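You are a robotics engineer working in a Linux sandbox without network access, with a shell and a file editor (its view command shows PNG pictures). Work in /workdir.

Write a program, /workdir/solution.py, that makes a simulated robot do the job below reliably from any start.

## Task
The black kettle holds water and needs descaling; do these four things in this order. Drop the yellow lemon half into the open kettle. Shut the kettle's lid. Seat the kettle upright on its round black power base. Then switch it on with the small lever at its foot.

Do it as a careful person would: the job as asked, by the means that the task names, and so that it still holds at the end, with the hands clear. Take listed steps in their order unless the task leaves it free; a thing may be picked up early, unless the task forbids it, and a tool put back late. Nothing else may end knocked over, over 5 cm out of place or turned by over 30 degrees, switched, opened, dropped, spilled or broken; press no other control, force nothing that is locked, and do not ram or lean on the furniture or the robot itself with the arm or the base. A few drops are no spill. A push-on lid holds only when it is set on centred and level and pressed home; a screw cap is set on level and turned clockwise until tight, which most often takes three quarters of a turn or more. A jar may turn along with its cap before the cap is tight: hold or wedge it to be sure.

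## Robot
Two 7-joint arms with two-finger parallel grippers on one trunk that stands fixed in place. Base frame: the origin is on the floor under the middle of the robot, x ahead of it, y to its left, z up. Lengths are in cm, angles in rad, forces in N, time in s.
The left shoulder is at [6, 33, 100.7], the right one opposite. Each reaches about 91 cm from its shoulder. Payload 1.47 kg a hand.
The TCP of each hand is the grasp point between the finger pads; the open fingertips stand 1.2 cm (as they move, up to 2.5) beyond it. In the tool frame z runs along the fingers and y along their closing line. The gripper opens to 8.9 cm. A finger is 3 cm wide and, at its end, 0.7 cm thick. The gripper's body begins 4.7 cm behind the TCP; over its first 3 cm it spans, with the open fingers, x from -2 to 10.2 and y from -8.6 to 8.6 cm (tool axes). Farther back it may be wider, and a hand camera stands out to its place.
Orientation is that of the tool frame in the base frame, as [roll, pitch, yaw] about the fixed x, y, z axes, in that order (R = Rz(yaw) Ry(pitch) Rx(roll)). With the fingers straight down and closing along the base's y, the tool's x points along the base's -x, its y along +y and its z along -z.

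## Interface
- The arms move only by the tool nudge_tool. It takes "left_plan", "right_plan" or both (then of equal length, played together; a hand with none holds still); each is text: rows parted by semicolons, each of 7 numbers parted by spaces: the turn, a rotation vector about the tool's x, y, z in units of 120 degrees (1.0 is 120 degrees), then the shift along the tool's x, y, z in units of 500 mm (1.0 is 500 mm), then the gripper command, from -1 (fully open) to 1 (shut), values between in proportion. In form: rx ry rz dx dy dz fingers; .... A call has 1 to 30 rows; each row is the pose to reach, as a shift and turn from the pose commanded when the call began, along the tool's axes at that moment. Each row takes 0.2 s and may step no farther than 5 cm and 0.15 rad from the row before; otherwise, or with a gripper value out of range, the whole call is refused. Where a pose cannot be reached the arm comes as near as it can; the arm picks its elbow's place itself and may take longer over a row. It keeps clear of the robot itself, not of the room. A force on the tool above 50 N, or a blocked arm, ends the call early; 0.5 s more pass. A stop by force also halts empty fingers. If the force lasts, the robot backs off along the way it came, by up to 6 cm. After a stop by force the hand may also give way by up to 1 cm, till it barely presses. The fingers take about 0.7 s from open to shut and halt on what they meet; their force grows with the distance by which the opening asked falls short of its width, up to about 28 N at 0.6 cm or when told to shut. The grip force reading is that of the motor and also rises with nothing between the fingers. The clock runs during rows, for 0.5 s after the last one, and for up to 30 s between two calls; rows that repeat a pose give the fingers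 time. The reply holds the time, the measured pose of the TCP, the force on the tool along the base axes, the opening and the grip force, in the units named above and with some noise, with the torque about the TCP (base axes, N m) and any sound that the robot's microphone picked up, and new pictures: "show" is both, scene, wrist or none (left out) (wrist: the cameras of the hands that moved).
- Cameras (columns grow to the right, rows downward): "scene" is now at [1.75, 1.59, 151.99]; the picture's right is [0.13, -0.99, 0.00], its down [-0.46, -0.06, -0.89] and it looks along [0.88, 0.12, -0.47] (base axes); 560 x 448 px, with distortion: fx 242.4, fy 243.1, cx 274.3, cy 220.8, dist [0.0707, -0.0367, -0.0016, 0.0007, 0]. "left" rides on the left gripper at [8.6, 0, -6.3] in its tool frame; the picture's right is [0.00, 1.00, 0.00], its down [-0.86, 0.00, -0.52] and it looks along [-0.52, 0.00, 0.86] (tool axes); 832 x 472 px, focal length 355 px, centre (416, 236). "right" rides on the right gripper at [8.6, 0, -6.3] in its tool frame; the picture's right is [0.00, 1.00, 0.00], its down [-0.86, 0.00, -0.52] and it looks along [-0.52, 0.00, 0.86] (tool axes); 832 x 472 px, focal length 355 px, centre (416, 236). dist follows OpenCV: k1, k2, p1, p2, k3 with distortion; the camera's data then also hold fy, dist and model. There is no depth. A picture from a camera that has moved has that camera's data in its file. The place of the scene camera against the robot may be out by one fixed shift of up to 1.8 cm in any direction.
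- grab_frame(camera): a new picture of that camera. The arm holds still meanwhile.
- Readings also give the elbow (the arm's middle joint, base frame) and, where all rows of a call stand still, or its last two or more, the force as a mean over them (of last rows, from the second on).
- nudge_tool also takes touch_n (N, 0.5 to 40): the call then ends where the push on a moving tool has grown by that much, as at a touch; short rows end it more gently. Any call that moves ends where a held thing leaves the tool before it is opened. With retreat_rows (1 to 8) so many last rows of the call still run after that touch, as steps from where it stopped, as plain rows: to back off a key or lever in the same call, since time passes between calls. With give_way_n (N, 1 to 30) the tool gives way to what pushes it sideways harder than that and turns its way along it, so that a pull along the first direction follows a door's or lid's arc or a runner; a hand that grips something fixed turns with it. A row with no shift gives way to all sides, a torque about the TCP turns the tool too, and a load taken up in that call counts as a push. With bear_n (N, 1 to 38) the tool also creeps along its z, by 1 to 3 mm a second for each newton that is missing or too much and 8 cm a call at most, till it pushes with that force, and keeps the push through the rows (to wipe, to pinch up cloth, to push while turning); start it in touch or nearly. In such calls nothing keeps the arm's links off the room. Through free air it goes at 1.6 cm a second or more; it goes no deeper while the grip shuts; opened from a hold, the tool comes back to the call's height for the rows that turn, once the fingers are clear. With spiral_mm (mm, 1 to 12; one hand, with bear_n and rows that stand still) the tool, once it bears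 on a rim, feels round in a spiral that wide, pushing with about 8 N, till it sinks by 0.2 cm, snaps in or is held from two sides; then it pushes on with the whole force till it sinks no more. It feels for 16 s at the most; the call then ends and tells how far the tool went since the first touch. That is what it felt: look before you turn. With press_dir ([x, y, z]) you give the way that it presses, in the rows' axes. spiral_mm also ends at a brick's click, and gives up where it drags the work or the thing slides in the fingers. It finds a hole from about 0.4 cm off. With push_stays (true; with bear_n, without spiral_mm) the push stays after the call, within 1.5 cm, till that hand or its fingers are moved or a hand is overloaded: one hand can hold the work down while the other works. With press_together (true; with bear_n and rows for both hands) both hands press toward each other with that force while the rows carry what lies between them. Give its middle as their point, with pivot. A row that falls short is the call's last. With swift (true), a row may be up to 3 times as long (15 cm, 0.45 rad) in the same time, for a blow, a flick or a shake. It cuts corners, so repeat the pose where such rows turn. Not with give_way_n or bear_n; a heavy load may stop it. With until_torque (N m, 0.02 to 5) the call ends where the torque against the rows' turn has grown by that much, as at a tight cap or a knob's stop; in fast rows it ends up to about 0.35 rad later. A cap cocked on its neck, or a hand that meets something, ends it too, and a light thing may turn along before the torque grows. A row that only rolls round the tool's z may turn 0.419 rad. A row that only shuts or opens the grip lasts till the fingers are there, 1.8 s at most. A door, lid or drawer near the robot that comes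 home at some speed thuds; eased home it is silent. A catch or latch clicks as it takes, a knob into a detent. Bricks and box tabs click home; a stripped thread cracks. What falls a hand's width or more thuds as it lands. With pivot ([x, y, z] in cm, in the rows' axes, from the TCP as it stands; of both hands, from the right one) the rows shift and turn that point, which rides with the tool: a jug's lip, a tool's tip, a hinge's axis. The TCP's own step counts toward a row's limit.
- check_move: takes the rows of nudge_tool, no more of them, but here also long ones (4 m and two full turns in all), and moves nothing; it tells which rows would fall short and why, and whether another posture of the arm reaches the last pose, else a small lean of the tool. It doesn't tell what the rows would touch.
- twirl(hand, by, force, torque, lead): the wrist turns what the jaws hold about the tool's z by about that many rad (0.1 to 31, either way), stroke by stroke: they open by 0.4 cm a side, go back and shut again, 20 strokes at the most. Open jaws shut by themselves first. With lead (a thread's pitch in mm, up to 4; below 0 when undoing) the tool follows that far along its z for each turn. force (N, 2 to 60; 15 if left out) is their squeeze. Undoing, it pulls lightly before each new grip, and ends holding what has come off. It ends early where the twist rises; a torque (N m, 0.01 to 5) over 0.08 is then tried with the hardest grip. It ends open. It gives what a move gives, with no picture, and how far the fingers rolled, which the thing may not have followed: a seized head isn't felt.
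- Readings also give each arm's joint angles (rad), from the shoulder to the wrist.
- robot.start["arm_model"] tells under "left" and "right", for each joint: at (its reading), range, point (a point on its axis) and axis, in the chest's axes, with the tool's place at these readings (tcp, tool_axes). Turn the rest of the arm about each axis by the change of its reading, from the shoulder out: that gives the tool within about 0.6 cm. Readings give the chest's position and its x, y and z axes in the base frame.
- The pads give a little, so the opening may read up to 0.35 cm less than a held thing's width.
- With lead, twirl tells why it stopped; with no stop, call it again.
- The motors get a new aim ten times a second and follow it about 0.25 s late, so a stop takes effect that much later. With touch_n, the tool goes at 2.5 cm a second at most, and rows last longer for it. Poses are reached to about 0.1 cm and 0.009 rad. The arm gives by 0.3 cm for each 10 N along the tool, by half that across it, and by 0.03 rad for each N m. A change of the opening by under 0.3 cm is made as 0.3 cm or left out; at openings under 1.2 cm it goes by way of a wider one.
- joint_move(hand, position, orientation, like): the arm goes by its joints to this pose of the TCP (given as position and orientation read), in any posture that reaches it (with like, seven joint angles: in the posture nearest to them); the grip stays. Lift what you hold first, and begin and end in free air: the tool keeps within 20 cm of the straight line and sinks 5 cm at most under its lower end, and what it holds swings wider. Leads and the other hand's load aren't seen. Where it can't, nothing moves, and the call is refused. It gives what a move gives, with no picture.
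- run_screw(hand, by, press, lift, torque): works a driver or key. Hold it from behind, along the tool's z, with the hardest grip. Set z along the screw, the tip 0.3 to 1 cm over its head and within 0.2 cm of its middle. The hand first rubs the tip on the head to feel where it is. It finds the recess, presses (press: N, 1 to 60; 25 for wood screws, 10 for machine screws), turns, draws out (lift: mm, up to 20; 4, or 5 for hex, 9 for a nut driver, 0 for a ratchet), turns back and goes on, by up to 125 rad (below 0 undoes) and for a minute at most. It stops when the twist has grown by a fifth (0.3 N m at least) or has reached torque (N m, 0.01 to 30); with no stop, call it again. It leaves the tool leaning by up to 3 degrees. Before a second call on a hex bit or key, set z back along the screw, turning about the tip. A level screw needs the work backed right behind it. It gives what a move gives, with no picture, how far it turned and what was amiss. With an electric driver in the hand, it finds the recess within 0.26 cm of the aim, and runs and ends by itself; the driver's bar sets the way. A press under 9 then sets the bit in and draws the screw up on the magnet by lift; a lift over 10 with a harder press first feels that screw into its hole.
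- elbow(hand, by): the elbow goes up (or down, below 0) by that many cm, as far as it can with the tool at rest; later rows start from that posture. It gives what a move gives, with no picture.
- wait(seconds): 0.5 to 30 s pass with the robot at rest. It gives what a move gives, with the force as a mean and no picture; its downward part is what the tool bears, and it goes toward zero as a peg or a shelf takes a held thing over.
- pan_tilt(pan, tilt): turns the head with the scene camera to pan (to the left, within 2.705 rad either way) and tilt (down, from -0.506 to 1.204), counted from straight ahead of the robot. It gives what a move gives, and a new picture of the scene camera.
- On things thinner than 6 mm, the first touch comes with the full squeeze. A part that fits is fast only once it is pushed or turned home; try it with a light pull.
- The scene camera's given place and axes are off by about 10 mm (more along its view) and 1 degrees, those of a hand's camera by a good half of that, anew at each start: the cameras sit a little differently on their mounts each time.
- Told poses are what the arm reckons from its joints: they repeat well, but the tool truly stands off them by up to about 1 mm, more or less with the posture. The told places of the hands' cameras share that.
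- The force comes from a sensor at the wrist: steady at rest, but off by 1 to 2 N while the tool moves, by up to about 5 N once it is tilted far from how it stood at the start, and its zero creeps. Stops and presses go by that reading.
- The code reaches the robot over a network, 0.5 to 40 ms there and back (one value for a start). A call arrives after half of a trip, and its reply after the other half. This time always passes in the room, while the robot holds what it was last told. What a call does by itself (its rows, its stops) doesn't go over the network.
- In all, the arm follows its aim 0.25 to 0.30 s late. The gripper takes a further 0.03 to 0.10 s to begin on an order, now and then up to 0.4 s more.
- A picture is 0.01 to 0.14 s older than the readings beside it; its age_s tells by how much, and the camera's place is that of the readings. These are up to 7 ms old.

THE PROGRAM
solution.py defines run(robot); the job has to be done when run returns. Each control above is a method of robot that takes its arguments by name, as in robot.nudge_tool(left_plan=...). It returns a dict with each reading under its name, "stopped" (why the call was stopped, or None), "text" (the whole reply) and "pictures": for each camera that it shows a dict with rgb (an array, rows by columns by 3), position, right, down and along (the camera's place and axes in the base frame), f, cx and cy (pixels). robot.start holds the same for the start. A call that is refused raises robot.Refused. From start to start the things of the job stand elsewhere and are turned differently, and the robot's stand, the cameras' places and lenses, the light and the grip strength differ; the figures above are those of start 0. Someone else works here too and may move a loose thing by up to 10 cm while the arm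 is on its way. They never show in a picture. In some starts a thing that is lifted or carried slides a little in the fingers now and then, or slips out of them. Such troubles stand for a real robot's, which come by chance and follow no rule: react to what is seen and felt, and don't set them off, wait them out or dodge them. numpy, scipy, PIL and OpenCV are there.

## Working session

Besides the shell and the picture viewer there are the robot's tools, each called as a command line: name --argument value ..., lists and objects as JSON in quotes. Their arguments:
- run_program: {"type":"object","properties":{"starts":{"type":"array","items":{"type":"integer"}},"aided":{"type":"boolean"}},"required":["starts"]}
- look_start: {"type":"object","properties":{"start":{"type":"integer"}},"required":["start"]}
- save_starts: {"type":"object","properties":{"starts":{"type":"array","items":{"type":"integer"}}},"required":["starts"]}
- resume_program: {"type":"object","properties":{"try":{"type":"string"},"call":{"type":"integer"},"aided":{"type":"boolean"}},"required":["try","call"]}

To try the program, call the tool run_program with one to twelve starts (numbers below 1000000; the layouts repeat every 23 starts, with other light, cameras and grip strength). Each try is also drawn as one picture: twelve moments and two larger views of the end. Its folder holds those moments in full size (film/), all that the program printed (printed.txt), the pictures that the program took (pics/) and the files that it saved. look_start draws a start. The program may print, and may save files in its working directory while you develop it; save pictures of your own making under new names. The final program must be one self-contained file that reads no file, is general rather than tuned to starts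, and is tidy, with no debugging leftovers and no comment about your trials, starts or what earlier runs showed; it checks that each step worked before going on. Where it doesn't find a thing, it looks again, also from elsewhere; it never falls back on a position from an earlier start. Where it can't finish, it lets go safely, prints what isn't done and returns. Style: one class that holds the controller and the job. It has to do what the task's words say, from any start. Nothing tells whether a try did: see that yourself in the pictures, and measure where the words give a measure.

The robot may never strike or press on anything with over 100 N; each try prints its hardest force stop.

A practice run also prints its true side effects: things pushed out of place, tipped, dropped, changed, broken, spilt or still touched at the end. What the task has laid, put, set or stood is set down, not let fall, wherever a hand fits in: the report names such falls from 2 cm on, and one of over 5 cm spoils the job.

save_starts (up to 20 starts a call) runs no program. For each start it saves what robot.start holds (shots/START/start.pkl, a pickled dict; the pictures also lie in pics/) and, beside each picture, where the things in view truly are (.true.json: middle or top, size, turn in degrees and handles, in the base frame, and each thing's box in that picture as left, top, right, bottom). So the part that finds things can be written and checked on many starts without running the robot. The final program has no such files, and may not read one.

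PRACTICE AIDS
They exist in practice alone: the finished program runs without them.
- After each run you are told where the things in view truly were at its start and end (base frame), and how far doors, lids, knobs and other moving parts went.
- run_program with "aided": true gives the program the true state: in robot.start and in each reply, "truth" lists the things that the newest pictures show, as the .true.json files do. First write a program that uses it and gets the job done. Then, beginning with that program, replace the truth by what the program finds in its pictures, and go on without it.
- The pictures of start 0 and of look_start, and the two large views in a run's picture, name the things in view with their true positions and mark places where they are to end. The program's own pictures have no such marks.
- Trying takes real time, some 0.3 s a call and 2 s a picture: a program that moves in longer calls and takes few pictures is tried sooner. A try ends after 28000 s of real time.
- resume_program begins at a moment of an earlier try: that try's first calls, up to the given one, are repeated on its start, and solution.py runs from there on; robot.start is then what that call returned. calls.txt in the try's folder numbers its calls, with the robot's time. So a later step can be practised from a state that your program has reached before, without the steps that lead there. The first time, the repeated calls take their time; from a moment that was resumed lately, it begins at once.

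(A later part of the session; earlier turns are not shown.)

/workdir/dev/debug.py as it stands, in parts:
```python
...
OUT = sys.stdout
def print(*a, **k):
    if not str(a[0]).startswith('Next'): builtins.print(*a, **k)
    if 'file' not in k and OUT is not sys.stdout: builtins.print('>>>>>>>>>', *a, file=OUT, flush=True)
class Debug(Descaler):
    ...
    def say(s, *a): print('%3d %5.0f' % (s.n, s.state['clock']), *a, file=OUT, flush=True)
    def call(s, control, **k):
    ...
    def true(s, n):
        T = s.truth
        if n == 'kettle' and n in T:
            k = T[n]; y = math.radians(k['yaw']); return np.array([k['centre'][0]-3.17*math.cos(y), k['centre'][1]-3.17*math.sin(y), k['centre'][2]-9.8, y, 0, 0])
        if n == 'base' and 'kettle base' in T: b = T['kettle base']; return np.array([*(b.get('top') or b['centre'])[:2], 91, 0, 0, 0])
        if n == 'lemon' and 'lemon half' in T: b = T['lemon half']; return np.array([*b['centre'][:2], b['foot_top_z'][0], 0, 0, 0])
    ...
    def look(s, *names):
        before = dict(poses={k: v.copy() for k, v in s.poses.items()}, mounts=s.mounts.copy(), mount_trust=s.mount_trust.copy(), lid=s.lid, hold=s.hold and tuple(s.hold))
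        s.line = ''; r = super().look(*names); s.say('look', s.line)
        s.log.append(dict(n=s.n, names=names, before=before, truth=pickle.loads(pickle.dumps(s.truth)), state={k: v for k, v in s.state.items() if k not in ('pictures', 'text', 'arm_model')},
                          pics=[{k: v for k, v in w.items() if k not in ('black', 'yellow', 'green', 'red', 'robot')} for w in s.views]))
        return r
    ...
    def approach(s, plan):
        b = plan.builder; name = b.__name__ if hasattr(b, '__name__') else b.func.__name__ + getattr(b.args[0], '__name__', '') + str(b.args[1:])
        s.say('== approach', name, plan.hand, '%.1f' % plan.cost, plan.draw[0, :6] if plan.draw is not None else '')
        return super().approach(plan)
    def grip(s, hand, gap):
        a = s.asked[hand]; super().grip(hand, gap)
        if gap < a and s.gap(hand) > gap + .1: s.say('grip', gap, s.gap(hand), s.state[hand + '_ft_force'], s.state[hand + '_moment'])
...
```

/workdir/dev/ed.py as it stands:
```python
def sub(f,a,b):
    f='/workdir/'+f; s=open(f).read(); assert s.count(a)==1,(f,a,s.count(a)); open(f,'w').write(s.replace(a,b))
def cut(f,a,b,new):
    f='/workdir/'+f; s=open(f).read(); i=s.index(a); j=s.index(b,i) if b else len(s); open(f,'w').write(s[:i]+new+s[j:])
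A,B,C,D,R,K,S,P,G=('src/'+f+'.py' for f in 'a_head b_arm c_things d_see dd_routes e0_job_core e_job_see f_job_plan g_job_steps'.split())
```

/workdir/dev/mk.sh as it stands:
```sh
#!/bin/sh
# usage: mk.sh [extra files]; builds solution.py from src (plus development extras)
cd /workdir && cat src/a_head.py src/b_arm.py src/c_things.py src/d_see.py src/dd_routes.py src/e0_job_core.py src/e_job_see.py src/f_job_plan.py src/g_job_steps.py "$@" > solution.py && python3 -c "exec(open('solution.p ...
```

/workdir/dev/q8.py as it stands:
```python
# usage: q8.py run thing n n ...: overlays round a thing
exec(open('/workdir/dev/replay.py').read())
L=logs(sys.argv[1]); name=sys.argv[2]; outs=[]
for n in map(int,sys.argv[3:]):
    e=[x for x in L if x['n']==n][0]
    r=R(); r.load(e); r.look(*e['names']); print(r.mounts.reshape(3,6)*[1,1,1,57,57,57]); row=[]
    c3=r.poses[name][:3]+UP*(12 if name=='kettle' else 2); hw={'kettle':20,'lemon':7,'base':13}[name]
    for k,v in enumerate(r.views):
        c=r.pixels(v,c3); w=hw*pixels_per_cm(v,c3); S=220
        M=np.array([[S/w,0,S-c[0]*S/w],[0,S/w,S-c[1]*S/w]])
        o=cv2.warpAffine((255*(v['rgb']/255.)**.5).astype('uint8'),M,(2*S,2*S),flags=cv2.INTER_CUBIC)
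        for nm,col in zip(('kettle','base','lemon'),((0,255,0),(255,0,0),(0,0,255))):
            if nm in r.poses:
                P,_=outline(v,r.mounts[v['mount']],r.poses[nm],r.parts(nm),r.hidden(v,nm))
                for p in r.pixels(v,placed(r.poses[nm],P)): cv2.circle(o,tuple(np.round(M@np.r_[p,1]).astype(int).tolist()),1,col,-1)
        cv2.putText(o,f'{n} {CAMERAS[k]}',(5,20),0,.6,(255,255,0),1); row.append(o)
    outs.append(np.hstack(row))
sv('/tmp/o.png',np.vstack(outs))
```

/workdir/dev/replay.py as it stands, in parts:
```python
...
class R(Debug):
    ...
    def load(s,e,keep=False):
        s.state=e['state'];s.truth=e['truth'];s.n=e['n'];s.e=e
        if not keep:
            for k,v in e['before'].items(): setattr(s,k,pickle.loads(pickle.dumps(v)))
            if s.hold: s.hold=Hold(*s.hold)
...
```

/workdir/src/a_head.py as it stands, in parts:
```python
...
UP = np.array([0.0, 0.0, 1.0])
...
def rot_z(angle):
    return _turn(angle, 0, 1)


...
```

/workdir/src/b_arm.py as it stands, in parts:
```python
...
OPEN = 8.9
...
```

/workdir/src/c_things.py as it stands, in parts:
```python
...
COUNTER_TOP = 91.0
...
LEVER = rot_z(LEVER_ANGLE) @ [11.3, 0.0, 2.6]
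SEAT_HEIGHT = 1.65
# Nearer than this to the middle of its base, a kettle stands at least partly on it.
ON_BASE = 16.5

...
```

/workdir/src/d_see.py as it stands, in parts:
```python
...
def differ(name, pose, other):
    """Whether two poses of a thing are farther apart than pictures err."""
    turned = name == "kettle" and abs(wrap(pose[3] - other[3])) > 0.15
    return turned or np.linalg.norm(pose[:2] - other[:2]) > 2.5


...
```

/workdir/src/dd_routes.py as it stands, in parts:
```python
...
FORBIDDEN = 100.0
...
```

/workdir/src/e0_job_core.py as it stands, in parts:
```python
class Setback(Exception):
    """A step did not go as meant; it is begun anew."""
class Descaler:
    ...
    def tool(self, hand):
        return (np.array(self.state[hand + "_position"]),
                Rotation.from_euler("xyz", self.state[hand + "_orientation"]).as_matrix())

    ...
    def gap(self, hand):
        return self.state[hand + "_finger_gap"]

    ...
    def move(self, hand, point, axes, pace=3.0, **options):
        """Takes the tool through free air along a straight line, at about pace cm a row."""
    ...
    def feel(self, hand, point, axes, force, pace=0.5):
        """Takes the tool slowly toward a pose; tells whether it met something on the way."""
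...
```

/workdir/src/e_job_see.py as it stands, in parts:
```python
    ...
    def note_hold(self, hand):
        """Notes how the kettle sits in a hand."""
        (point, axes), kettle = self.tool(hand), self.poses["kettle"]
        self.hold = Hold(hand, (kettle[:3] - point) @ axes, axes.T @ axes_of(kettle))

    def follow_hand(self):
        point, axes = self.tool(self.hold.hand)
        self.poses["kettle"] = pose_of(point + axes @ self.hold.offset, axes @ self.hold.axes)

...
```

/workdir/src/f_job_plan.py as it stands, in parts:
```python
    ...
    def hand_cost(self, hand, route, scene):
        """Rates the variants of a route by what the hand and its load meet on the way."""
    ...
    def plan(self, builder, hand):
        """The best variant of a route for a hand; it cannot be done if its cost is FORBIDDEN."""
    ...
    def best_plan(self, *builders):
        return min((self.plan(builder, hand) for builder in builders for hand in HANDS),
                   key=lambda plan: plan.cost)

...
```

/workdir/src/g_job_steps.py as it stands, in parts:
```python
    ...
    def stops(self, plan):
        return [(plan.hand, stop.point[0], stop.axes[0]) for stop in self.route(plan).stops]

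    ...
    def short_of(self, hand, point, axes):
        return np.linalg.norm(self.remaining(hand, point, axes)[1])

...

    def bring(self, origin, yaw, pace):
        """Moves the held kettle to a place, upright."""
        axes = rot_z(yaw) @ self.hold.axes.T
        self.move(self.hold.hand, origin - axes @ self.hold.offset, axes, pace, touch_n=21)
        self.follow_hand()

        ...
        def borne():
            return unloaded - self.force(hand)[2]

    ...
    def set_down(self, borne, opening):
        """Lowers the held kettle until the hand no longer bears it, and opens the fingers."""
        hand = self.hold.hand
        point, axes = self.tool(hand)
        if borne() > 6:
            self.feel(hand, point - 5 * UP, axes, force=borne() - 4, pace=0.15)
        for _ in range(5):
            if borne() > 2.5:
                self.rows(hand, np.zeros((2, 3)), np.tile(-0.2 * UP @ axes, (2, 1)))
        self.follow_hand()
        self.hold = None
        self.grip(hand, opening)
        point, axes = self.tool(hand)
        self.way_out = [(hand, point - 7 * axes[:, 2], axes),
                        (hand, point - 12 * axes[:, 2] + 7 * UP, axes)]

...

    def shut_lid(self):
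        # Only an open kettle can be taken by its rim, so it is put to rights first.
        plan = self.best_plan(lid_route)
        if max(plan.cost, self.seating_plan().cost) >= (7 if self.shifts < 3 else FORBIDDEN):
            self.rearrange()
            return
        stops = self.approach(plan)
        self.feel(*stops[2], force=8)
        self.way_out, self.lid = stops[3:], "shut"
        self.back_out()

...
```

```bash
cd /workdir; ls shots | tr '\n' ' '; cat > dev/q13.py <<'EOF'
exec(open('/workdir/dev/lib.py').read())
import os
for p in sorted(glob.glob('/workdir/runs/0[12]*/log.pkl')):
    run=p.split('/')[-2]
    if run[:3] not in ('015','019','020'): continue
    n=int(run.split('start')[1])%23; ref={}
    for f in glob.glob(f'/workdir/shots/{n}/pics/*.true.json'):
        J=json.load(open(f))
        for t in (J if isinstance(J,list) else J.get('things',[])): ref[t['name']]=t.get('centre') or t.get('top')
    L=pickle.load(open(p,'rb')); out=[]
    for i,e in enumerate(L[:3]):
        for k,t in e['truth'].items():
            c=t.get('centre') or t.get('top')
            if k in ref and np.linalg.norm(np.array(c[:2])-ref[k][:2])>.5: out.append((i,k,np.array(c)-ref[k]))
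    print(run,len(ref),out)
EOF
python3 dev/q13.py | cut -c1-220
```

```text
0 1 10 11 2 3 4 5 6 7 8 9 015_start0 5 []
015_start1 5 [(0, 'kettle lid', array([ 2.2,  4.5, -5.7])), (1, 'kettle lid', array([ 2.2,  4.5, -5.7])), (2, 'kettle lid', array([ 2.2,  4.5, -5.7]))]
015_start10 5 []
015_start11 4 []
015_start25 5 []
015_start26 4 []
015_start4 5 []
015_start5 5 []
015_start6 5 []
015_start7 5 []
015_start8 5 []
015_start9 5 []
019_start23 5 []
019_start24 5 []
019_start27 5 []
019_start28 5 []
019_start29 5 []
019_start30 5 []
019_start31 5 []
019_start32 5 []
019_start33 5 []
019_start34 4 []
019_start48 5 []
019_start49 4 []
020_start46 5 []
020_start50 5 []
020_start51 5 []
020_start52 5 []
020_start54 5 []
020_start55 5 []
```

```bash
cd /workdir; python3 - <<'EOF'
exec(open('/workdir/dev/ed.py').read())
cut(G,'    def bring(','    def shut_lid','''    def borne(self):
        """How much of the held kettle's weight the hand bears."""
        return self.unloaded - self.force(self.hold.hand)[2]

    def bring(self, origin, yaw, pace):
        """Moves the held kettle to a place, upright; stops if it meets something or slips."""
        axes = rot_z(yaw) @ self.hold.axes.T
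        force = 7.5 + np.clip(KETTLE_WEIGHT - self.borne(), 0, KETTLE_WEIGHT)
        self.move(self.hold.hand, origin - axes @ self.hold.offset, axes, pace, touch_n=force)
        self.follow_hand()

    def hover(self, origin, yaw, pace):
        """Brings the held kettle to a place and makes up for what it has sagged in the fingers."""
        for _ in range(3):
            self.bring(origin, yaw, pace)
            self.look()
            kettle = self.poses["kettle"]
            if abs(kettle[2] - origin[2]) + 8 * np.hypot(*kettle[4:]) < 0.7:
                break
        if origin[2] > COUNTER_TOP + 3 and self.borne() < KETTLE_WEIGHT - 3:
            raise Setback("the kettle has slipped in the fingers")

    def take_kettle(self, plan):
        hand, grasp = plan.hand, self.approach(plan)[2]
        opening = self.asked[hand]
        self.feel(*grasp, force=6)
        if self.short_of(*grasp) > 0.8:
            raise Setback("the fingers ran into the kettle")
        self.unloaded = self.force(hand)[2]
        self.grip(hand, 0.0)
        if not max(opening - 3.6, 0.2) < self.gap(hand) < opening - 1.5:
            self.grip(hand, opening)
            raise Setback("the fingers missed their hold on the kettle")
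        self.note_hold(hand)

    def carry(self, plan):
        """Takes the kettle along a planned route and lets go of it at the end."""
        self.take_kettle(plan)
        first, before, route = self.hold, dict(self.poses), self.route(plan)
        path = [(origin[0], yaw[0]) for origin, yaw in route.path]
        lifted = path[0]
        try:
            for k in range(len(path) - 1):
                self.hover(*path[k], pace=1.5 if k else 0.8)
                if np.linalg.norm(self.hold.offset - first.offset) > 4:
                    raise Setback("the kettle hangs askew in the fingers")
                scene = dict(self.poses, kettle=before["kettle"])
                route = plan.builder(scene, plan.hand, plan.draw)
                path = [(origin[0], yaw[0]) for origin, yaw in route.path]
                if (differ("base", scene["base"], before["base"])
                        and self.hand_cost(plan.hand, route, scene)[0] >= FORBIDDEN):
                    raise Setback("the base has been moved")
            (above, _), (goal, yaw) = path[-2:]
            self.bring(goal + min(above[2] - goal[2], 1.3) * UP, yaw, pace=0.8)
        except Setback:
            if self.borne() > KETTLE_WEIGHT - 3:
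                self.bring(*lifted, pace=1.5)
            raise
        finally:
            self.set_down(route.stops[2].gap)

    def set_down(self, opening):
        """Lowers the held kettle until the hand no longer bears it, and opens the fingers."""
        hand = self.hold.hand
        point, axes = self.tool(hand)
        if self.borne() > 6:
            self.feel(hand, point - 5 * UP, axes, force=self.borne() - 4, pace=0.15)
        for _ in range(8):
            if self.borne() > 2.5:
                self.rows(hand, np.zeros((2, 3)), np.tile(-0.2 * UP @ axes, (2, 1)))
        self.follow_hand()
        self.hold = None
        self.grip(hand, opening)
        point, axes = self.tool(hand)
        self.way_out = [(hand, point - 7 * axes[:, 2], axes),
                        (hand, point - 12 * axes[:, 2] + 7 * UP, axes)]

    def rearrange(self):
        """Moves the kettle on the counter so that the hands get at it better."""
        self.shifts += 1
        if self.shifts > 7:
            raise Setback("no place for the kettle helps the hands")
        holds = (handle_hold, rim_hold) if self.lid == "open" else (handle_hold,)
        self.carry(self.best_plan(*(partial(shift_route, hold) for hold in holds)))

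''')
sub(K,'        self.hold = None\n','        self.hold = None\n        self.unloaded = 0.0\n')
sub(C,'SEAT_HEIGHT = 1.65\n','SEAT_HEIGHT = 1.65\nKETTLE_WEIGHT = 14.0\n')
EOF
cat > dev/faults.py <<'EOF'


# development only: provoke the recovery paths by letting the kettle slide in mid move
class Faulty(Debug):
    count = 0
    def rows(s, hand, turns, shifts, **options):
        if s.hold and s.lid == 'shut' and len(turns) > 5 and np.linalg.norm(shifts[-1]) > 6:
            s.count += 1
            if s.count == s.when:
                fingers = np.ones(len(turns)); k = s.luck.integers(1, max(2, len(turns) // 2)); n = s.luck.integers(2, 6)
                fingers[k:k + n] = 1 - 2 * s.luck.uniform(5.3, 6.8) / OPEN
                s.say('#### fault', fingers)
                table = np.c_[turns / (2 * np.pi / 3), shifts / 50, fingers]
                text = "; ".join(" ".join(f"{value:.5f}" for value in row) for row in table)
                return s.call("nudge_tool", **{hand + "_plan": text}, **options)["stopped"]
        return super().rows(hand, turns, shifts, **options)
def run(robot):
    global OUT; OUT = open('trace.txt', 'w')
    job = Faulty(robot); job.luck = np.random.default_rng(int(1000 * abs(robot.start['left_position'][2]))); job.when = job.luck.integers(1, 3)
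    job.run()
EOF
dev/mk.sh dev/debug.py dev/faults.py
```

```text
1508 solution.py
```

run_program --starts '[73,74,56,53,57,47,71,72]' --aided true

```text
start 73: the program ran to its end; ended at 272 s after 197 calls; force stops 0; side effects: none; picture: runs/022_start73/film.png
truly, at the start (base frame, cm): lemon half middle [73.2, 9.8, 93.0], turned 54.0 degrees; kettle middle [64.0, -13.4, 100.8], turned -130.0 degrees; kettle lid middle [62.6, -15.1, 116.6], turned to 81.8 degrees (shut 0.0, open 82.0); kettle base top [94.5, 19.7, 92.7], turned -174.0 degrees; kettle switch middle [55.0, -9.0, 93.2], turned to 0.0 degrees (shut 0.0, open 14.0)
truly, at the end (base frame, cm): kettle middle [93.4, 18.1, 102.4], turned -137.0 degrees; kettle lid middle [95.4, 19.9, 112.5], turned to -0.0 degrees (shut 0.0, open 82.0); kettle switch middle [85.1, 23.4, 93.9], turned to 14.0 degrees (shut 0.0, open 14.0); sponge middle [59.8, 38.0, 92.6]
truly, parts that move: kettle lid turns from 0 (shut) to 82 (open) degrees: 81.8 at the start, -0 to 81.8 on the way, -0 at the end; kettle switch turns from 0 (shut) to 14 (open) degrees: 0 at the start, 0 to 14 on the way, 14 at the end; top sink unit drawer slides from 0 (shut) to 475 (open) mm: 0 at the start, 0 to 0 on the way, 0 at the end; second sink unit drawer slides from 0 (shut) to 475 (open) mm: 0 at the start, 0 to 0 on the way, 0 at the end; third sink unit drawer slides from 0 (shut) to 475 (open) mm: 0 at the start, 0 to 0 on the way, 0 at the end
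Setback: stopped in row 7 (left hand): the force on the tool changed by as much as was asked; the commanded pose now lies on the row's line, as far along as the tool got.
Done.

start 74: the program ran to its end; ended at 411 s after 278 calls; force stops 0; side effects: none; picture: runs/022_start74/film.png
truly, at the start (base frame, cm): lemon half middle [71.3, 42.4, 93.0], turned -127.0 degrees; kettle middle [57.7, -12.1, 100.8], turned 89.0 degrees; kettle lid middle [57.7, -9.9, 116.6], turned to 81.8 degrees (shut 0.0, open 82.0); kettle base top [84.7, 0.9, 92.7], turned -101.0 degrees; kettle switch middle [67.4, -9.9, 93.2], turned to 0.0 degrees (shut 0.0, open 14.0)
truly, at the end (base frame, cm): kettle middle [82.4, 1.3, 102.4], turned -178.0 degrees; kettle lid middle [85.2, 1.3, 112.5], turned to -0.0 degrees (shut 0.0, open 82.0); kettle switch middle [79.8, 10.8, 93.9], turned to 14.0 degrees (shut 0.0, open 14.0); sponge middle [59.8, 38.0, 92.6]
truly, parts that move: kettle lid turns from 0 (shut) to 82 (open) degrees: 81.8 at the start, -0 to 81.8 on the way, -0 at the end; kettle switch turns from 0 (shut) to 14 (open) degrees: 0 at the start, 0 to 14 on the way, 14 at the end; top sink unit drawer slides from 0 (shut) to 475 (open) mm: 0 at the start, 0 to 0 on the way, 0 at the end; tap lever turns from 0 (shut) to 40 (open) degrees: -0 at the start, -0 to -0 on the way, -0 at the end; second sink unit drawer slides from 0 (shut) to 475 (open) mm: 0 at the start, 0 to 0 on the way, 0 at the end
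Setback: stopped in row 4 (right hand): the force on the tool changed by as much as was asked; the commanded pose now lies on the row's line, as far along as the tool got.
Setback: stopped in row 15 (left hand): the force on the tool changed by as much as was asked; the commanded pose now lies on the row's line, as far along as the tool got.
Setback: stopped in row 14 (left hand): the force on the tool changed by as much as was asked; the commanded pose now lies on the row's line, as far along as the tool got.
Done.

start 56: the program ran to its end; ended at 422 s after 343 calls; force stops 0; side effects: none; picture: runs/022_start56/film.png
truly, at the start (base frame, cm): lemon half middle [93.7, 21.4, 93.0], turned -3.0 degrees; kettle middle [64.5, 8.5, 100.8], turned -137.0 degrees; kettle lid middle [63.0, 7.0, 116.6], turned to 81.8 degrees (shut 0.0, open 82.0); kettle base top [90.2, -20.8, 92.7], turned 60.0 degrees; kettle switch middle [56.2, 13.9, 93.2], turned to 0.0 degrees (shut 0.0, open 14.0)
truly, at the end (base frame, cm): kettle middle [88.2, -23.0, 102.4], turned -123.0 degrees; kettle lid middle [89.7, -20.7, 112.5], turned to -0.0 degrees (shut 0.0, open 82.0); kettle switch middle [78.9, -19.8, 93.9], turned to 14.0 degrees (shut 0.0, open 14.0)
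truly, parts that move: kettle lid turns from 0 (shut) to 82 (open) degrees: 81.8 at the start, -0 to 82 on the way, -0 at the end; kettle switch turns from 0 (shut) to 14 (open) degrees: 0 at the start, 0 to 14 on the way, 14 at the end; top sink unit drawer slides from 0 (shut) to 475 (open) mm: 0 at the start, 0 to 0 on the way, 0 at the end; second sink unit drawer slides from 0 (shut) to 475 (open) mm: 0 at the start, 0 to 0 on the way, 0 at the end
Setback: stopped in row 2 (right hand): the force on the tool changed by as much as was asked; the commanded pose now lies on the row's line, as far along as the tool got.
Setback: stopped in row 3 (right hand): the force on the tool changed by as much as was asked; the commanded pose now lies on the row's line, as far along as the tool got.
Done.

start 53: the program ran to its end; ended at 299 s after 243 calls; force stops 0; side effects: none; picture: runs/022_start53/film.png
truly, at the start (base frame, cm): lemon half middle [79.1, 23.7, 93.0], turned 87.0 degrees; kettle middle [80.9, -17.7, 100.8], turned 8.0 degrees; kettle lid middle [83.0, -17.3, 116.6], turned to 81.8 degrees (shut 0.0, open 82.0); kettle base top [70.1, 5.5, 92.7], turned 166.0 degrees; kettle switch middle [84.6, -26.9, 93.2], turned to 0.0 degrees (shut 0.0, open 14.0)
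truly, at the end (base frame, cm): kettle middle [68.3, 8.3, 102.4], turned 126.0 degrees; kettle lid middle [69.9, 6.0, 112.5], turned to -0.0 degrees (shut 0.0, open 82.0); kettle switch middle [74.6, 15.8, 93.9], turned to 14.0 degrees (shut 0.0, open 14.0); sponge middle [59.8, 38.0, 92.6]
truly, parts that move: kettle lid turns from 0 (shut) to 82 (open) degrees: 81.8 at the start, -0 to 81.9 on the way, -0 at the end; kettle switch turns from 0 (shut) to 14 (open) degrees: 0 at the start, 0 to 14 on the way, 14 at the end; top sink unit drawer slides from 0 (shut) to 475 (open) mm: 0 at the start, 0 to 0 on the way, 0 at the end; second sink unit drawer slides from 0 (shut) to 475 (open) mm: 0 at the start, 0 to 0 on the way, 0 at the end
Setback: the kettle hangs askew in the fingers.
Done.

start 57: the program ran to its end; ended at 285 s after 217 calls; force stops 0; side effects: none; picture: runs/022_start57/film.png
truly, at the start (base frame, cm): lemon half middle [69.4, 8.3, 93.0], turned 90.0 degrees; kettle middle [59.3, -10.3, 100.8], turned 96.0 degrees; kettle lid middle [59.0, -8.1, 116.6], turned to 81.8 degrees (shut 0.0, open 82.0); kettle switch middle [68.6, -6.9, 93.2], turned to 0.0 degrees (shut 0.0, open 14.0)
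truly, at the end (base frame, cm): kettle middle [78.4, -11.4, 102.4], turned 167.0 degrees; kettle lid middle [81.1, -12.1, 112.5], turned to -0.0 degrees (shut 0.0, open 82.0); kettle switch middle [78.3, -1.6, 93.8], turned to 14.0 degrees (shut 0.0, open 14.0); sponge middle [64.8, 38.0, 92.6]
truly, parts that move: kettle lid turns from 0 (shut) to 82 (open) degrees: 81.8 at the start, -0 to 81.8 on the way, -0 at the end; kettle switch turns from 0 (shut) to 14 (open) degrees: 0 at the start, 0 to 14 on the way, 14 at the end; top sink unit drawer slides from 0 (shut) to 475 (open) mm: 0 at the start, 0 to 0 on the way, 0 at the end; second sink unit drawer slides from 0 (shut) to 475 (open) mm: 0 at the start, 0 to 0 on the way, 0 at the end; third sink unit drawer slides from 0 (shut) to 475 (open) mm: 0 at the start, 0 to 0 on the way, 0 at the end
Setback: stopped in row 8 (right hand): the force on the tool changed by as much as was asked; the commanded pose now lies on the row's line, as far along as the tool got.
Done.

start 47: the program ran to its end; ended at 610 s after 498 calls; force stops 4, the hardest at 67 N; side effects: kettle tipped; spilled 485 ml or g; kettle was dropped, not set down; something was spilt; picture: runs/022_start47/film.png
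truly, at the start (base frame, cm): lemon half middle [88.7, 30.8, 93.0], turned -8.0 degrees; kettle middle [49.2, 14.5, 100.8], turned -116.0 degrees; kettle lid middle [48.3, 12.5, 116.6], turned to 81.8 degrees (shut 0.0, open 82.0); kettle base top [79.3, -13.0, 92.7], turned -170.0 degrees; kettle switch middle [39.4, 16.6, 93.2], turned to 0.0 degrees (shut 0.0, open 14.0)
truly, at the end (base frame, cm): kettle middle [49.4, -38.5, 5.6], turned 141.0 degrees; kettle base top [79.8, -13.2, 92.7], turned -168.0 degrees; kettle base plug middle [80.2, -24.0, 108.0], turned -135.0 degrees
truly, parts that move: kettle lid turns from 0 (shut) to 82 (open) degrees: 81.8 at the start, -0 to 81.8 on the way, 0.2 at the end; kettle switch turns from 0 (shut) to 14 (open) degrees: 0 at the start, 0 to 0 on the way, -0 at the end; top sink unit drawer slides from 0 (shut) to 475 (open) mm: 0 at the start, 0 to 0 on the way, 0 at the end; second sink unit drawer slides from 0 (shut) to 475 (open) mm: 0 at the start, 0 to 0 on the way, 0 at the end; tap lever turns from 0 (shut) to 40 (open) degrees: -0 at the start, -0 to -0 on the way, -0 at the end
Setback: stopped (left hand): the held thing left the tool; the commanded pose is now the measured one.
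Setback: stopped in row 7 (right hand): the force on the tool changed by as much as was asked; the commanded pose now lies on the row's line, as far along as the tool got.
Setback: stopped (right hand): the force on the tool passed its limit at 50 N (the readings are from after the stop); the commanded pose is now the measured one.
Setback: stopped (right hand): the force on the tool passed its limit at 64 N (the readings are from after the stop); the commanded pose is now the measured one.
Setback: stopped (right hand): the force on the tool passed its limit at 67 N (the readings are from after the stop); the commanded pose is now the measured one.
Setback: stopped (right hand): the force on the tool passed its limit at 56 N (the readings are from after the stop); the commanded pose is now the measured one.
Setback: the kettle is not to be seen.
Setback: the kettle is not to be seen.
Setback: the kettle is not to be seen.
Setback: the kettle is not to be seen.
Setback: the kettle is not to be seen.
Setback: the kettle is not to be seen.
Setback: the kettle is not to be seen.
Setback: the kettle is not to be seen.
Setback: the kettle is not to be seen.
Setback: the kettle is not to be seen.
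Setback: the kettle is not to be seen.
Setback: the kettle is not to be seen.
Not done: seat the kettle on its base; switch the kettle on

start 71: the program ran to its end; ended at 740 s after 596 calls; force stops 1, the hardest at 68 N; side effects: kettle tipped; spilled 485 ml or g; something was spilt; picture: runs/022_start71/film.png
truly, at the start (base frame, cm): lemon half middle [57.4, 25.4, 93.0], turned 171.0 degrees; kettle middle [58.5, 7.2, 100.8], turned -94.0 degrees; kettle lid middle [58.4, 5.1, 116.6], turned to 81.8 degrees (shut 0.0, open 82.0); kettle base top [79.2, -0.8, 92.7], turned 92.0 degrees; kettle switch middle [48.7, 5.6, 93.2], turned to 0.0 degrees (shut 0.0, open 14.0)
truly, at the end (base frame, cm): kettle middle [60.8, -7.3, 99.4], turned -149.0 degrees; kettle lid middle [57.4, 2.2, 97.1], turned to -0.0 degrees (shut 0.0, open 82.0); kettle base top [79.2, -0.8, 92.7], turned 93.0 degrees; kettle switch middle [59.9, -18.0, 92.9], turned to 0.1 degrees (shut 0.0, open 14.0); sponge middle [59.8, 43.0, 92.6]
truly, parts that move: kettle lid turns from 0 (shut) to 82 (open) degrees: 81.8 at the start, -0 to 81.8 on the way, -0 at the end; kettle switch turns from 0 (shut) to 14 (open) degrees: 0 at the start, 0 to 0.1 on the way, 0.1 at the end; top sink unit drawer slides from 0 (shut) to 475 (open) mm: 0 at the start, 0 to 0 on the way, -0 at the end; second sink unit drawer slides from 0 (shut) to 475 (open) mm: 0 at the start, 0 to 0 on the way, 0 at the end
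Setback: stopped in row 6 (right hand): the force on the tool changed by as much as was asked; the commanded pose now lies on the row's line, as far along as the tool got.
Setback: stopped (right hand): the force on the tool passed its limit at 68 N (the readings are from after the stop); the commanded pose is now the measured one.
Setback: the kettle is not to be seen.
Setback: the kettle is not to be seen.
Setback: the kettle is not to be seen.
Setback: the kettle is not to be seen.
Setback: the kettle is not to be seen.
Setback: the kettle is not to be seen.
Setback: the kettle is not to be seen.
Setback: the kettle is not to be seen.
Setback: the kettle is not to be seen.
Setback: the kettle is not to be seen.
Setback: the kettle is not to be seen.
Setback: the kettle is not to be seen.
Setback: the kettle is not to be seen.
Setback: the kettle is not to be seen.
Setback: the kettle is not to be seen.
Setback: the kettle is not to be seen.
Not done: seat the kettle on its base; switch the kettle on

start 72: the program ran to its end; ended at 340 s after 244 calls; force stops 0; side effects: none; picture: runs/022_start72/film.png
truly, at the start (base frame, cm): lemon half middle [57.0, 22.1, 93.0], turned 32.0 degrees; kettle middle [60.7, 3.6, 100.8], turned 82.0 degrees; kettle lid middle [60.9, 5.7, 116.6], turned to 81.8 degrees (shut 0.0, open 82.0); kettle base top [87.7, 13.5, 92.7], turned 173.0 degrees
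truly, at the end (base frame, cm): kettle middle [85.0, 12.3, 102.4], turned -154.0 degrees; kettle lid middle [87.5, 13.5, 112.5], turned to -0.0 degrees (shut 0.0, open 82.0); kettle switch middle [78.7, 19.9, 93.8], turned to 14.0 degrees (shut 0.0, open 14.0); sponge middle [59.8, 38.0, 92.6]
truly, parts that move: kettle lid turns from 0 (shut) to 82 (open) degrees: 81.8 at the start, -0 to 81.9 on the way, -0 at the end; kettle switch turns from 0 (shut) to 14 (open) degrees: 0 at the start, 0 to 14 on the way, 14 at the end; top sink unit drawer slides from 0 (shut) to 475 (open) mm: 0 at the start, 0 to 0 on the way, 0 at the end; second sink unit drawer slides from 0 (shut) to 475 (open) mm: 0 at the start, 0 to 0 on the way, 0 at the end; tap spout turns from 0 (shut) to 60 (open) degrees: 0 at the start, 0 to 0 on the way, 0 at the end; tap lever turns from 0 (shut) to 40 (open) degrees: -0 at the start, -0 to -0 on the way, -0 at the end
Setback: stopped in row 3 (left hand): the force on the tool changed by as much as was asked; the commanded pose now lies on the row's line, as far along as the tool got.
Done.
```

```bash
cd /workdir; grep -v " lid " runs/022_start47/trace.txt | cut -c1-200 | head -90
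```

```text
 15    16 look  K87/44(-0.4 0.2 z0.0 y1 t0.0/0) B86/45(-0.2 0.1) C57[22.73  5.03 91.   -0.78] K87(-0.4 0.2 z0.0 y1 t0.0/0) B85(-0.2 0.1) C57/57[22.71  5.03 91.   -0.78]
>>>>>>>>> Next: drop the lemon into the kettle.
 15    16 == approach take_route left 1.7 [0.38 0.29 0.24 0.55 0.03 0.99]
 20    25 look  K86(0.1 0.2 z-0.0 y1 t0.0/0) B83(0.0 -0.1) L80(0.0 -0.1)
 24    28 look  K82(0.1 0.1 z-0.0 y0 t0.0/0) B83(0.1 -0.2) L79(0.0 -0.1)
 26    34 grip 4.8 5.4 [0.4, -1.0, 0.2] [0.15, 0.03, 0.09]
 28    37 == approach drop_route left 0.8 [0.17 0.39 0.   0.23 0.01 0.44]
 29    38 heard: thud
 29    38 STOP stopped (left hand): the held thing left the tool; the commanded pose is now the measured  [0.1, -0.8, 3.2] [-0.5, 0.3, 0.2]
>>>>>>>>> Setback: stopped (left hand): the held thing left the tool; the commanded pose is now the measured one.
 36    43 look  K88(0.1 -0.0 z0.0 y-0 t0.0/0) B86(0.1 -0.2)
>>>>>>>>> Next: drop the lemon into the kettle.
 36    43 == approach take_route left 0.2 [0.25 0.5  0.35 0.46 0.   0.4 ]
 41    49 look  K86(0.1 0.1 z-0.0 y0 t0.0/0) B84(0.1 -0.2) L41/41(-0.6 -0.5)
 45    52 look  K85(0.1 0.0 z-0.0 y0 t0.0/0) B83(0.1 -0.2) L30/31(-0.4 -0.4)
 47    58 grip 4.8 5.12 [0.4, 0.0, 0.7] [0.11, 0.04, 0.0]
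 49    61 == approach drop_route left 0.8 [0.17 0.39 0.   0.18 0.78 0.99]
 54    64 look  K88(0.1 0.0 z0.0 y0 t0.0/0) B87(0.0 -0.3)
 58    66 look  K88(0.1 -0.0 z0.0 y0 t0.0/0) B86(-0.0 -0.2)
 62    69 look  K87(0.1 -0.1 z-0.0 y-0 t0.0/0) B86(0.0 -0.2)
 63    71 heard: thud
 67    72 look  K86(0.1 -0.0 z0.0 y-0 t0.0/0) B86(-0.0 -0.2)
 67    72 inside True
 76    81 look  K87(0.1 0.0 z-0.0 y-0 t0.0/0) B84(0.1 -0.2)
>>>>>>>>> Next: shut the lid.
 76    81 == approach lid_route right 0.4 [0.58 0.34 0.53 0.9  0.29 0.65]
 82    92 look  K86(0.0 0.0 z-0.0 y-0 t0.0/0) B85(0.1 -0.1)
 86    94 look  K86(-0.0 0.0 z0.0 y-0 t0.0/0) B89(0.1 0.1)
 87    99 heard: click
 95   106 look  K82(0.0 0.0 z0.0 y-0 t0.0/0) B86(0.1 -0.1)
>>>>>>>>> Next: seat the kettle on its base.
 95   106 == approach seat_route(None,) right 1.8 [0.95 0.91 0.51 0.43 0.2  0.84]
107   124 look  K76(-0.0 -0.0 z0.0 y-1 t0.0/0) B84(0.0 -0.0)
111   126 look  K74(-0.0 -0.0 z-0.0 y-1 t0.0/0) B83(0.0 0.0)
113   132 grip 0.0 4.95 [-0.1, -1.5, 0.0] [-1.03, 0.6, -0.15]
118   137 look  K67(-0.6 -0.0 z0.1 y1 t2.5/3) B81(-0.0 0.0)
122   138 look  K73(-0.3 0.0 z0.1 y-0 t2.1/2) B82(0.0 0.0)
126   148 look  K69(0.0 -0.0 z0.1 y-1 t0.8/1) B80(-0.1 0.0)
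126   148 #### fault [ 1.    1.   -0.39 -0.39 -0.39 -0.39  1.    1.    1.    1.    1.    1.    1.  ]
127   153 STOP stopped in row 7 (right hand): the force on the tool changed by as much as was asked; the  [1.6, -1.2, 1.7] [0.1, 1.2, -8.6]
128   155 STOP stopped in row 7 (right hand): the force on the tool changed by as much as was asked; the  [1.8, -1.2, 1.7] [-2.4, -1.3, -3.3]
>>>>>>>>> Setback: stopped in row 7 (right hand): the force on the tool changed by as much as was asked; the commanded pose now lies on the row's line, as far along as the tool got.
135   165 STOP stopped (right hand): the force on the tool passed its limit at 50 N (the readings are fro [1.8, -0.6, 1.8] [0.0, 0.8, -0.5]
>>>>>>>>> Setback: stopped (right hand): the force on the tool passed its limit at 50 N (the readings are from after the stop); the commanded pose is now the measured one.
136   166 STOP stopped (right hand): the force on the tool passed its limit at 64 N (the readings are fro [2.6, -1.4, 0.7] [0.0, -0.5, 0.1]
>>>>>>>>> Setback: stopped (right hand): the force on the tool passed its limit at 64 N (the readings are from after the stop); the commanded pose is now the measured one.
137   167 STOP stopped (right hand): the force on the tool passed its limit at 67 N (the readings are fro [1.0, -1.9, 1.3] [-1.6, 2.3, 2.5]
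>>>>>>>>> Setback: stopped (right hand): the force on the tool passed its limit at 67 N (the readings are from after the stop); the commanded pose is now the measured one.
138   169 STOP stopped (right hand): the force on the tool passed its limit at 56 N (the readings are fro [1.4, -1.3, 1.3] [-1.1, -0.6, 5.0]
>>>>>>>>> Setback: stopped (right hand): the force on the tool passed its limit at 56 N (the readings are from after the stop); the commanded pose is now the measured one.
141   174 heard: thud, click, thud, thud
147   178 look  K19/33MISS B80(-0.0 -0.2)
156   190 look  K9/34MISS B77(-0.0 -0.2)
164   200 look  K6/28MISS B71(-0.0 -0.3)
172   210 look  K20/20MISS B80(-0.0 -0.1)
>>>>>>>>> Setback: the kettle is not to be seen.
176   214 look  K20/27MISS B79(-0.0 -0.1)
186   227 look  K8/41MISS B77(-0.0 -0.2)
194   238 look  K7/28MISS B70(-0.0 -0.2)
202   250 look  K19/22MISS B79(0.0 -0.1)
>>>>>>>>> Setback: the kettle is not to be seen.
206   254 look  K20/33MISS B80(0.0 -0.2)
215   268 look  K13/34MISS B80(-0.0 -0.2)
223   279 look  K8/32MISS B71(-0.0 -0.2)
231   287 look  K18/32MISS B80(-0.0 -0.1)
>>>>>>>>> Setback: the kettle is not to be seen.
235   290 look  K18/37MISS B80(-0.0 -0.1)
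245   302 look  K8/38MISS B78(-0.0 -0.2)
253   312 look  K10/28MISS B71(-0.0 -0.2)
261   322 look  K19/35MISS B80(-0.0 -0.1)
>>>>>>>>> Setback: the kettle is not to be seen.
265   326 look  K18/26MISS B80(-0.0 -0.1)
275   340 look  K8/36MISS B77(-0.0 -0.2)
283   351 look  K9/28MISS B73(-0.1 -0.1)
291   363 look  K19/39MISS B80(0.0 -0.1)
>>>>>>>>> Setback: the kettle is not to be seen.
295   366 look  K20/30MISS B80(-0.0 -0.1)
304   380 look  K9/33MISS B80(-0.1 -0.2)
312   389 look  K8/27MISS B69(-0.1 -0.2)
320   399 look  K18/36MISS B81(-0.0 -0.1)
>>>>>>>>> Setback: the kettle is not to be seen.
324   402 look  K20/26MISS B79(-0.0 -0.1)
334   414 look  K11/38MISS B78(-0.0 -0.2)
342   423 look  K7/27MISS B67/72(-0.1 -0.1)
351   435 look  K20/33MISS B80(0.0 -0.1)
>>>>>>>>> Setback: the kettle is not to be seen.
355   437 look  K19/31MISS B80(0.0 -0.1)
365   449 look  K14/38MISS B80(0.0 -0.2)
373   459 look  K7/27MISS B74(-0.0 -0.3)
381   469 look  K15/34MISS B81(-0.0 -0.1)
```

```bash
cd /workdir; grep -v " lid " runs/022_start71/trace.txt | cut -c1-200 | sed -n '/seat the kettle/,$p' | head -24
```

```text
>>>>>>>>> Next: seat the kettle on its base.
 86    96 == approach seat_route(None,) right 0.8 [1.   0.53 0.16 0.48 0.05 0.38]
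 98   112 look  K82(-0.1 0.1 z0.0 y-0 t0.0/0) B79(-0.1 0.2)
102   114 look  K76(-0.0 0.0 z-0.0 y-0 t0.0/0) B76(-0.1 0.1)
104   119 grip 0.0 4.93 [-0.5, 1.0, -2.8] [-0.83, -0.35, -0.2]
109   124 look  K74(-0.1 0.1 z0.1 y-1 t0.9/1) B75(-0.1 0.1)
113   127 look  K72(0.0 -0.0 z0.0 y-1 t0.2/1) B37/51(-2.0 0.4)
113   127 #### fault [ 1.    1.    1.    1.    1.   -0.25 -0.25 -0.25 -0.25  1.    1.    1.    1.  ]
114   131 STOP stopped in row 6 (right hand): the force on the tool changed by as much as was asked; the  [-0.6, 0.6, 0.0] [-1.0, 1.3, -4.5]
>>>>>>>>> Setback: stopped in row 6 (right hand): the force on the tool changed by as much as was asked; the commanded pose now lies on the row's line, as far along as the tool got.
119   138 STOP stopped (right hand): the force on the tool passed its limit at 68 N (the readings are fro [-0.8, 0.7, 0.3] [-2.4, 3.1, -4.1]
>>>>>>>>> Setback: stopped (right hand): the force on the tool passed its limit at 68 N (the readings are from after the stop); the commanded pose is now the measured one.
130   150 look  K8/30MISS B70(-0.0 0.1)
138   161 look  K9/24MISS B71(-0.0 0.1)
146   173 look  K11/36MISS B62/63(-0.0 -0.0)
154   184 look  K10/45MISS B69(-0.1 0.1)
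>>>>>>>>> Setback: the kettle is not to be seen.
158   187 look  K8/26MISS B70(-0.1 0.1)
167   199 look  K10/24MISS B71(-0.0 0.1)
175   209 look  K11/33MISS B62/62(0.0 -0.1)
184   220 look  K10/47MISS B69(-0.1 0.1)
>>>>>>>>> Setback: the kettle is not to be seen.
188   223 look  K7/41MISS B69(-0.1 0.1)
197   235 look  K11/22MISS B71(-0.0 0.1)
```

```bash
cd /workdir; cat dev/q1.py; python3 dev/q1.py 022_start47 126 141 right; python3 dev/q1.py 022_start71 113 121 right; ls runs/022_start71/film runs/022_start71/pics | head -30
```

```text
import pickle,sys,numpy as np
np.set_printoptions(precision=2, suppress=True, linewidth=190)
d=sys.argv[1]; lo,hi=int(sys.argv[2]),int(sys.argv[3]); h=sys.argv[4]
calls=pickle.load(open(f'runs/{d}/calls.pkl','rb')); log=pickle.load(open(f'runs/{d}/log.pkl','rb'))
L={e['n']:e for e in log}
for n,c,k,s in calls:
    if lo<=n<=hi:
        t={x['name']:x for x in s.get('truth') or []}
        kk=t.get('kettle',{}); b=t.get('kettle base',{})
        print(n,c,{a:b for a,b in k.items() if a in('touch_n','camera')},np.array(s[h+'_position']),np.array(s[h+'_orientation']),'F',s[h+'_ft_force'],'M',s[h+'_moment'],'K',kk.get('centre'),kk.get('yaw'),kk.get('tilt'),'B',b.get('top') or b.get('centre'))
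        if n in L: print('    before',{a:b for a,b in L[n]['before']['poses'].items() if a in('kettle','base')})
126 grab_frame {'camera': 'right'} [ 59.8   -9.98 107.87] [-2.07 -0.89 -1.82] F [0.1, 0.8, -14.3] M [-1.33, 0.85, -0.12] K [64.7, -2.2, 105.3] -125.0 1 B [79.3, -13.0, 92.1]
    before {'kettle': array([67.05,  0.07, 95.6 , -2.23, -0.  , -0.01]), 'base': array([ 79.31, -12.97,  90.99,  -0.25,   0.  ,   0.  ])}
127 nudge_tool {'touch_n': np.float64(7.5)} [ 64.84 -15.55 107.22] [-2.08 -0.95 -1.89] F [0.1, 1.2, -8.6] M [-1.29, 0.8, -0.11] K [69.9, -8.2, 103.8] -129.0 5 B [79.3, -13.0, 92.1]
128 nudge_tool {'touch_n': np.float64(4.5)} [ 64.82 -15.63 106.3 ] [-2.09 -0.98 -1.87] F [-2.4, -1.3, -3.3] M [-0.99, 0.64, -0.09] K [70.0, -8.1, 103.2] -127.0 1 B [79.3, -13.0, 92.1]
129 nudge_tool {} [ 64.84 -15.54 106.1 ] [-2.1  -0.98 -1.86] F [0.3, 1.0, -4.6] M [-0.94, 0.57, -0.1] K [70.1, -8.0, 103.1] -127.0 1 B [79.3, -13.0, 92.1]
130 nudge_tool {} [ 64.8  -15.6  106.01] [-2.09 -0.98 -1.87] F [-1.7, -0.2, 0.0] M [-0.83, 0.52, -0.04] K [70.0, -8.1, 103.1] -127.0 1 B [79.3, -13.0, 92.2]
131 nudge_tool {} [ 64.76 -15.48 106.04] [-2.07 -0.95 -1.88] F [-1.8, 0.5, -1.4] M [-0.09, -0.13, 0.06] K [70.2, -7.5, 103.1] -118.0 9 B [79.3, -13.0, 92.2]
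132 nudge_tool {} [ 59.84 -11.07 107.78] [-2.08 -0.96 -1.87] F [1.1, 1.7, -9.1] M [-0.29, 0.17, -0.07] K [65.7, -5.1, 103.3] -121.0 18 B [79.3, -13.0, 92.1]
133 nudge_tool {} [ 56.17  -7.9  116.3 ] [-2.08 -0.95 -1.88] F [0.2, -0.6, -15.0] M [-0.19, 0.6, -0.17] K [58.6, -6.5, 109.8] -107.0 52 B [79.3, -13.0, 92.1]
134 joint_move {} [ 53.1  -13.53 110.07] [ 2.49 -1.12 -0.28] F [-5.3, -1.3, 18.7] M [0.7, -0.51, 0.1] K [58.4, -8.6, 105.3] -131.0 42 B [79.3, -13.0, 92.1]
135 joint_move {} [ 48.53 -20.7  105.85] [ 2.1  -0.52 -0.05] F [0.0, 0.8, -0.5] M [-0.13, -0.02, -0.03] K [56.5, -17.3, 100.8] -167.0 0 B [79.8, -13.2, 92.1]
136 joint_move {} [ 45.95 -24.9  106.56] [ 2.2  -0.37 -0.16] F [0.0, -0.5, 0.1] M [0.03, 0.04, -0.03] K [52.8, -20.6, 100.8] -163.0 0 B [79.8, -13.2, 92.1]
137 joint_move {} [ 44.63 -25.98 106.18] [ 2.4  -0.22 -0.15] F [-1.6, 2.3, 2.5] M [-0.05, -0.11, 0.09] K [52.1, -23.3, 100.8] -174.0 0 B [79.8, -13.2, 92.1]
138 joint_move {} [ 44.01 -25.07 105.81] [ 2.6  -0.08 -0.1 ] F [-1.1, -0.6, 5.0] M [0.19, -0.5, -0.04] K [51.5, -23.1, 100.8] -175.0 0 B [79.8, -13.2, 92.1]
139 joint_move {} [ 43.19 -26.93 105.2 ] [3.13 0.04 0.05] F [-8.0, 6.4, 31.9] M [-0.06, -3.77, 0.76] K [51.6, -26.3, 100.7] -172.0 4 B [79.8, -13.2, 92.1]
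140 joint_move {} [ 45.22 -29.68 105.36] [-2.61 -0.09  0.14] F [-2.5, 0.1, 2.1] M [-0.16, -0.41, -0.01] K [53.9, -30.3, 100.3] -179.0 11 B [79.8, -13.2, 92.1]
141 joint_move {} [ 46.27 -31.57 115.82] [-2.42 -0.72  0.19] F [0.0, 0.4, -0.2] M [-0.02, -0.02, -0.02] K [49.4, -38.5, 5.6] 141.0 96 B [79.8, -13.2, 92.7]
113 grab_frame {'camera': 'right'} [ 62.65  -4.43 107.21] [-1.97 -0.97 -1.34] F [-0.1, 0.8, -17.3] M [-1.57, -0.35, -0.17] K [63.0, 4.7, 105.0] -95.0 1 B [79.2, -0.8, 92.1]
    before {'kettle': array([63.32,  7.83, 95.29, -1.66, -0.  , -0.  ]), 'base': array([79.09, -0.73, 91.  , -0.09, -0.  ,  0.  ])}
114 nudge_tool {'touch_n': np.float64(7.5)} [ 67.57  -7.49 107.37] [-1.98 -1.01 -1.36] F [-1.0, 1.3, -4.5] M [-0.59, -0.69, -0.13] K [67.8, 1.1, 103.5] -94.0 9 B [79.2, -0.8, 92.1]
115 nudge_tool {} [ 67.46  -7.39 107.39] [-1.99 -1.   -1.34] F [-2.0, 3.1, -8.0] M [-0.14, -0.48, 0.06] K [67.9, 1.3, 103.2] -79.0 16 B [79.2, -0.8, 92.2]
116 nudge_tool {} [ 60.82  -6.58 108.61] [-2.   -1.01 -1.34] F [1.0, 1.0, -12.0] M [-0.5, -0.29, -0.31] K [62.9, 0.8, 103.7] -95.0 20 B [79.2, -0.8, 92.1]
117 nudge_tool {} [ 60.72  -6.48 108.93] [-1.99 -1.   -1.34] F [0.5, 1.5, -13.1] M [-0.58, -0.29, -0.31] K [62.4, 0.8, 103.9] -91.0 21 B [79.2, -0.8, 92.1]
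118 nudge_tool {} [ 55.7   -5.96 116.7 ] [-1.98 -1.   -1.35] F [-0.2, 0.6, -18.4] M [-0.61, -0.32, -0.24] K [56.3, -2.8, 110.2] -76.0 46 B [79.2, -0.8, 92.1]
119 joint_move {} [ 54.41  -5.83 110.21] [ 2.8  -1.1   0.06] F [-2.4, 3.1, -4.1] M [-0.27, -0.4, -0.12] K [55.0, 1.7, 104.5] -96.0 66 B [79.2, -0.8, 92.1]
120 joint_move {} [ 55.91 -19.34 102.6 ] [ 2.41 -0.48  0.2 ] F [-0.5, 0.6, -0.3] M [-0.12, 0.0, -0.05] K [62.4, -6.2, 99.9] -150.0 96 B [79.2, -0.8, 92.1]
121 joint_move {} [ 54.91 -29.81 103.59] [ 2.56 -0.12  0.04] F [0.9, 0.7, 0.0] M [-0.07, 0.12, -0.07] K [60.8, -7.3, 99.4] -149.0 96 B [79.2, -0.8, 92.1]
runs/022_start71/film:
00_0s.png
01_333s.png
02_480s.png
03_528s.png
04_563s.png
05_604s.png
06_640s.png
07_663s.png
08_679s.png
09_700s.png
10_726s.png
11_740s.png

runs/022_start71/pics:
000_left.json
000_left.png
000_right.json
000_right.png
000_scene.json
000_scene.png
011_scene.json
011_scene.png
012_scene.json
012_scene.png
013_left.json
013_left.png
014_right.json
014_right.png
018_scene.json
```

```bash
cd /workdir; python3 - <<'EOF'
import pickle
for r,ns in (('022_start47',(24,41,45)),('019_start28',(25,83,87))):
    for e in pickle.load(open(f'runs/{r}/log.pkl','rb')):
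        if e['n'] in ns: print(r,e['n'],{k:v for k,v in e['truth']['lemon half'].items() if k!='box'})
EOF
python3 dev/q8.py 022_start47 lemon 41 45 >/dev/null; cp /tmp/o.png /tmp/o1.png; python3 dev/q8.py 019_start28 lemon 83 87 > /dev/null; python3 -c "
import cv2,numpy as np
cv2.imwrite('/tmp/o.png',np.hstack([cv2.imread('/tmp/o1.png')[:,:880],cv2.imread('/tmp/o.png')[:,:880]]))"
```

```text
022_start47 24 {'name': 'lemon half', 'centre': [88.7, 30.8, 93.0], 'size': [5.8, 5.5, 4.1], 'yaw': -8.0, 'tilt': 0, 'foot_top_z': [91.0, 95.1]}
022_start47 41 {'name': 'lemon half', 'centre': [70.0, 26.3, 92.8], 'size': [5.8, 5.5, 4.1], 'yaw': -17.0, 'tilt': 134, 'foot_top_z': [88.8, 96.9]}
022_start47 45 {'name': 'lemon half', 'centre': [70.0, 26.3, 92.8], 'size': [5.8, 5.5, 4.1], 'yaw': -17.0, 'tilt': 134, 'foot_top_z': [88.8, 96.9]}
019_start28 25 {'name': 'lemon half', 'centre': [71.3, 42.4, 93.0], 'size': [5.8, 5.5, 4.1], 'yaw': -127.0, 'tilt': 0, 'foot_top_z': [91.0, 95.1]}
019_start28 83 {'name': 'lemon half', 'centre': [76.4, 29.9, 92.8], 'size': [5.8, 5.5, 4.1], 'yaw': 78.0, 'tilt': 134, 'foot_top_z': [89.4, 96.2]}
019_start28 87 {'name': 'lemon half', 'centre': [76.4, 29.9, 92.8], 'size': [5.8, 5.5, 4.1], 'yaw': 78.0, 'tilt': 134, 'foot_top_z': [89.4, 96.2]}
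```

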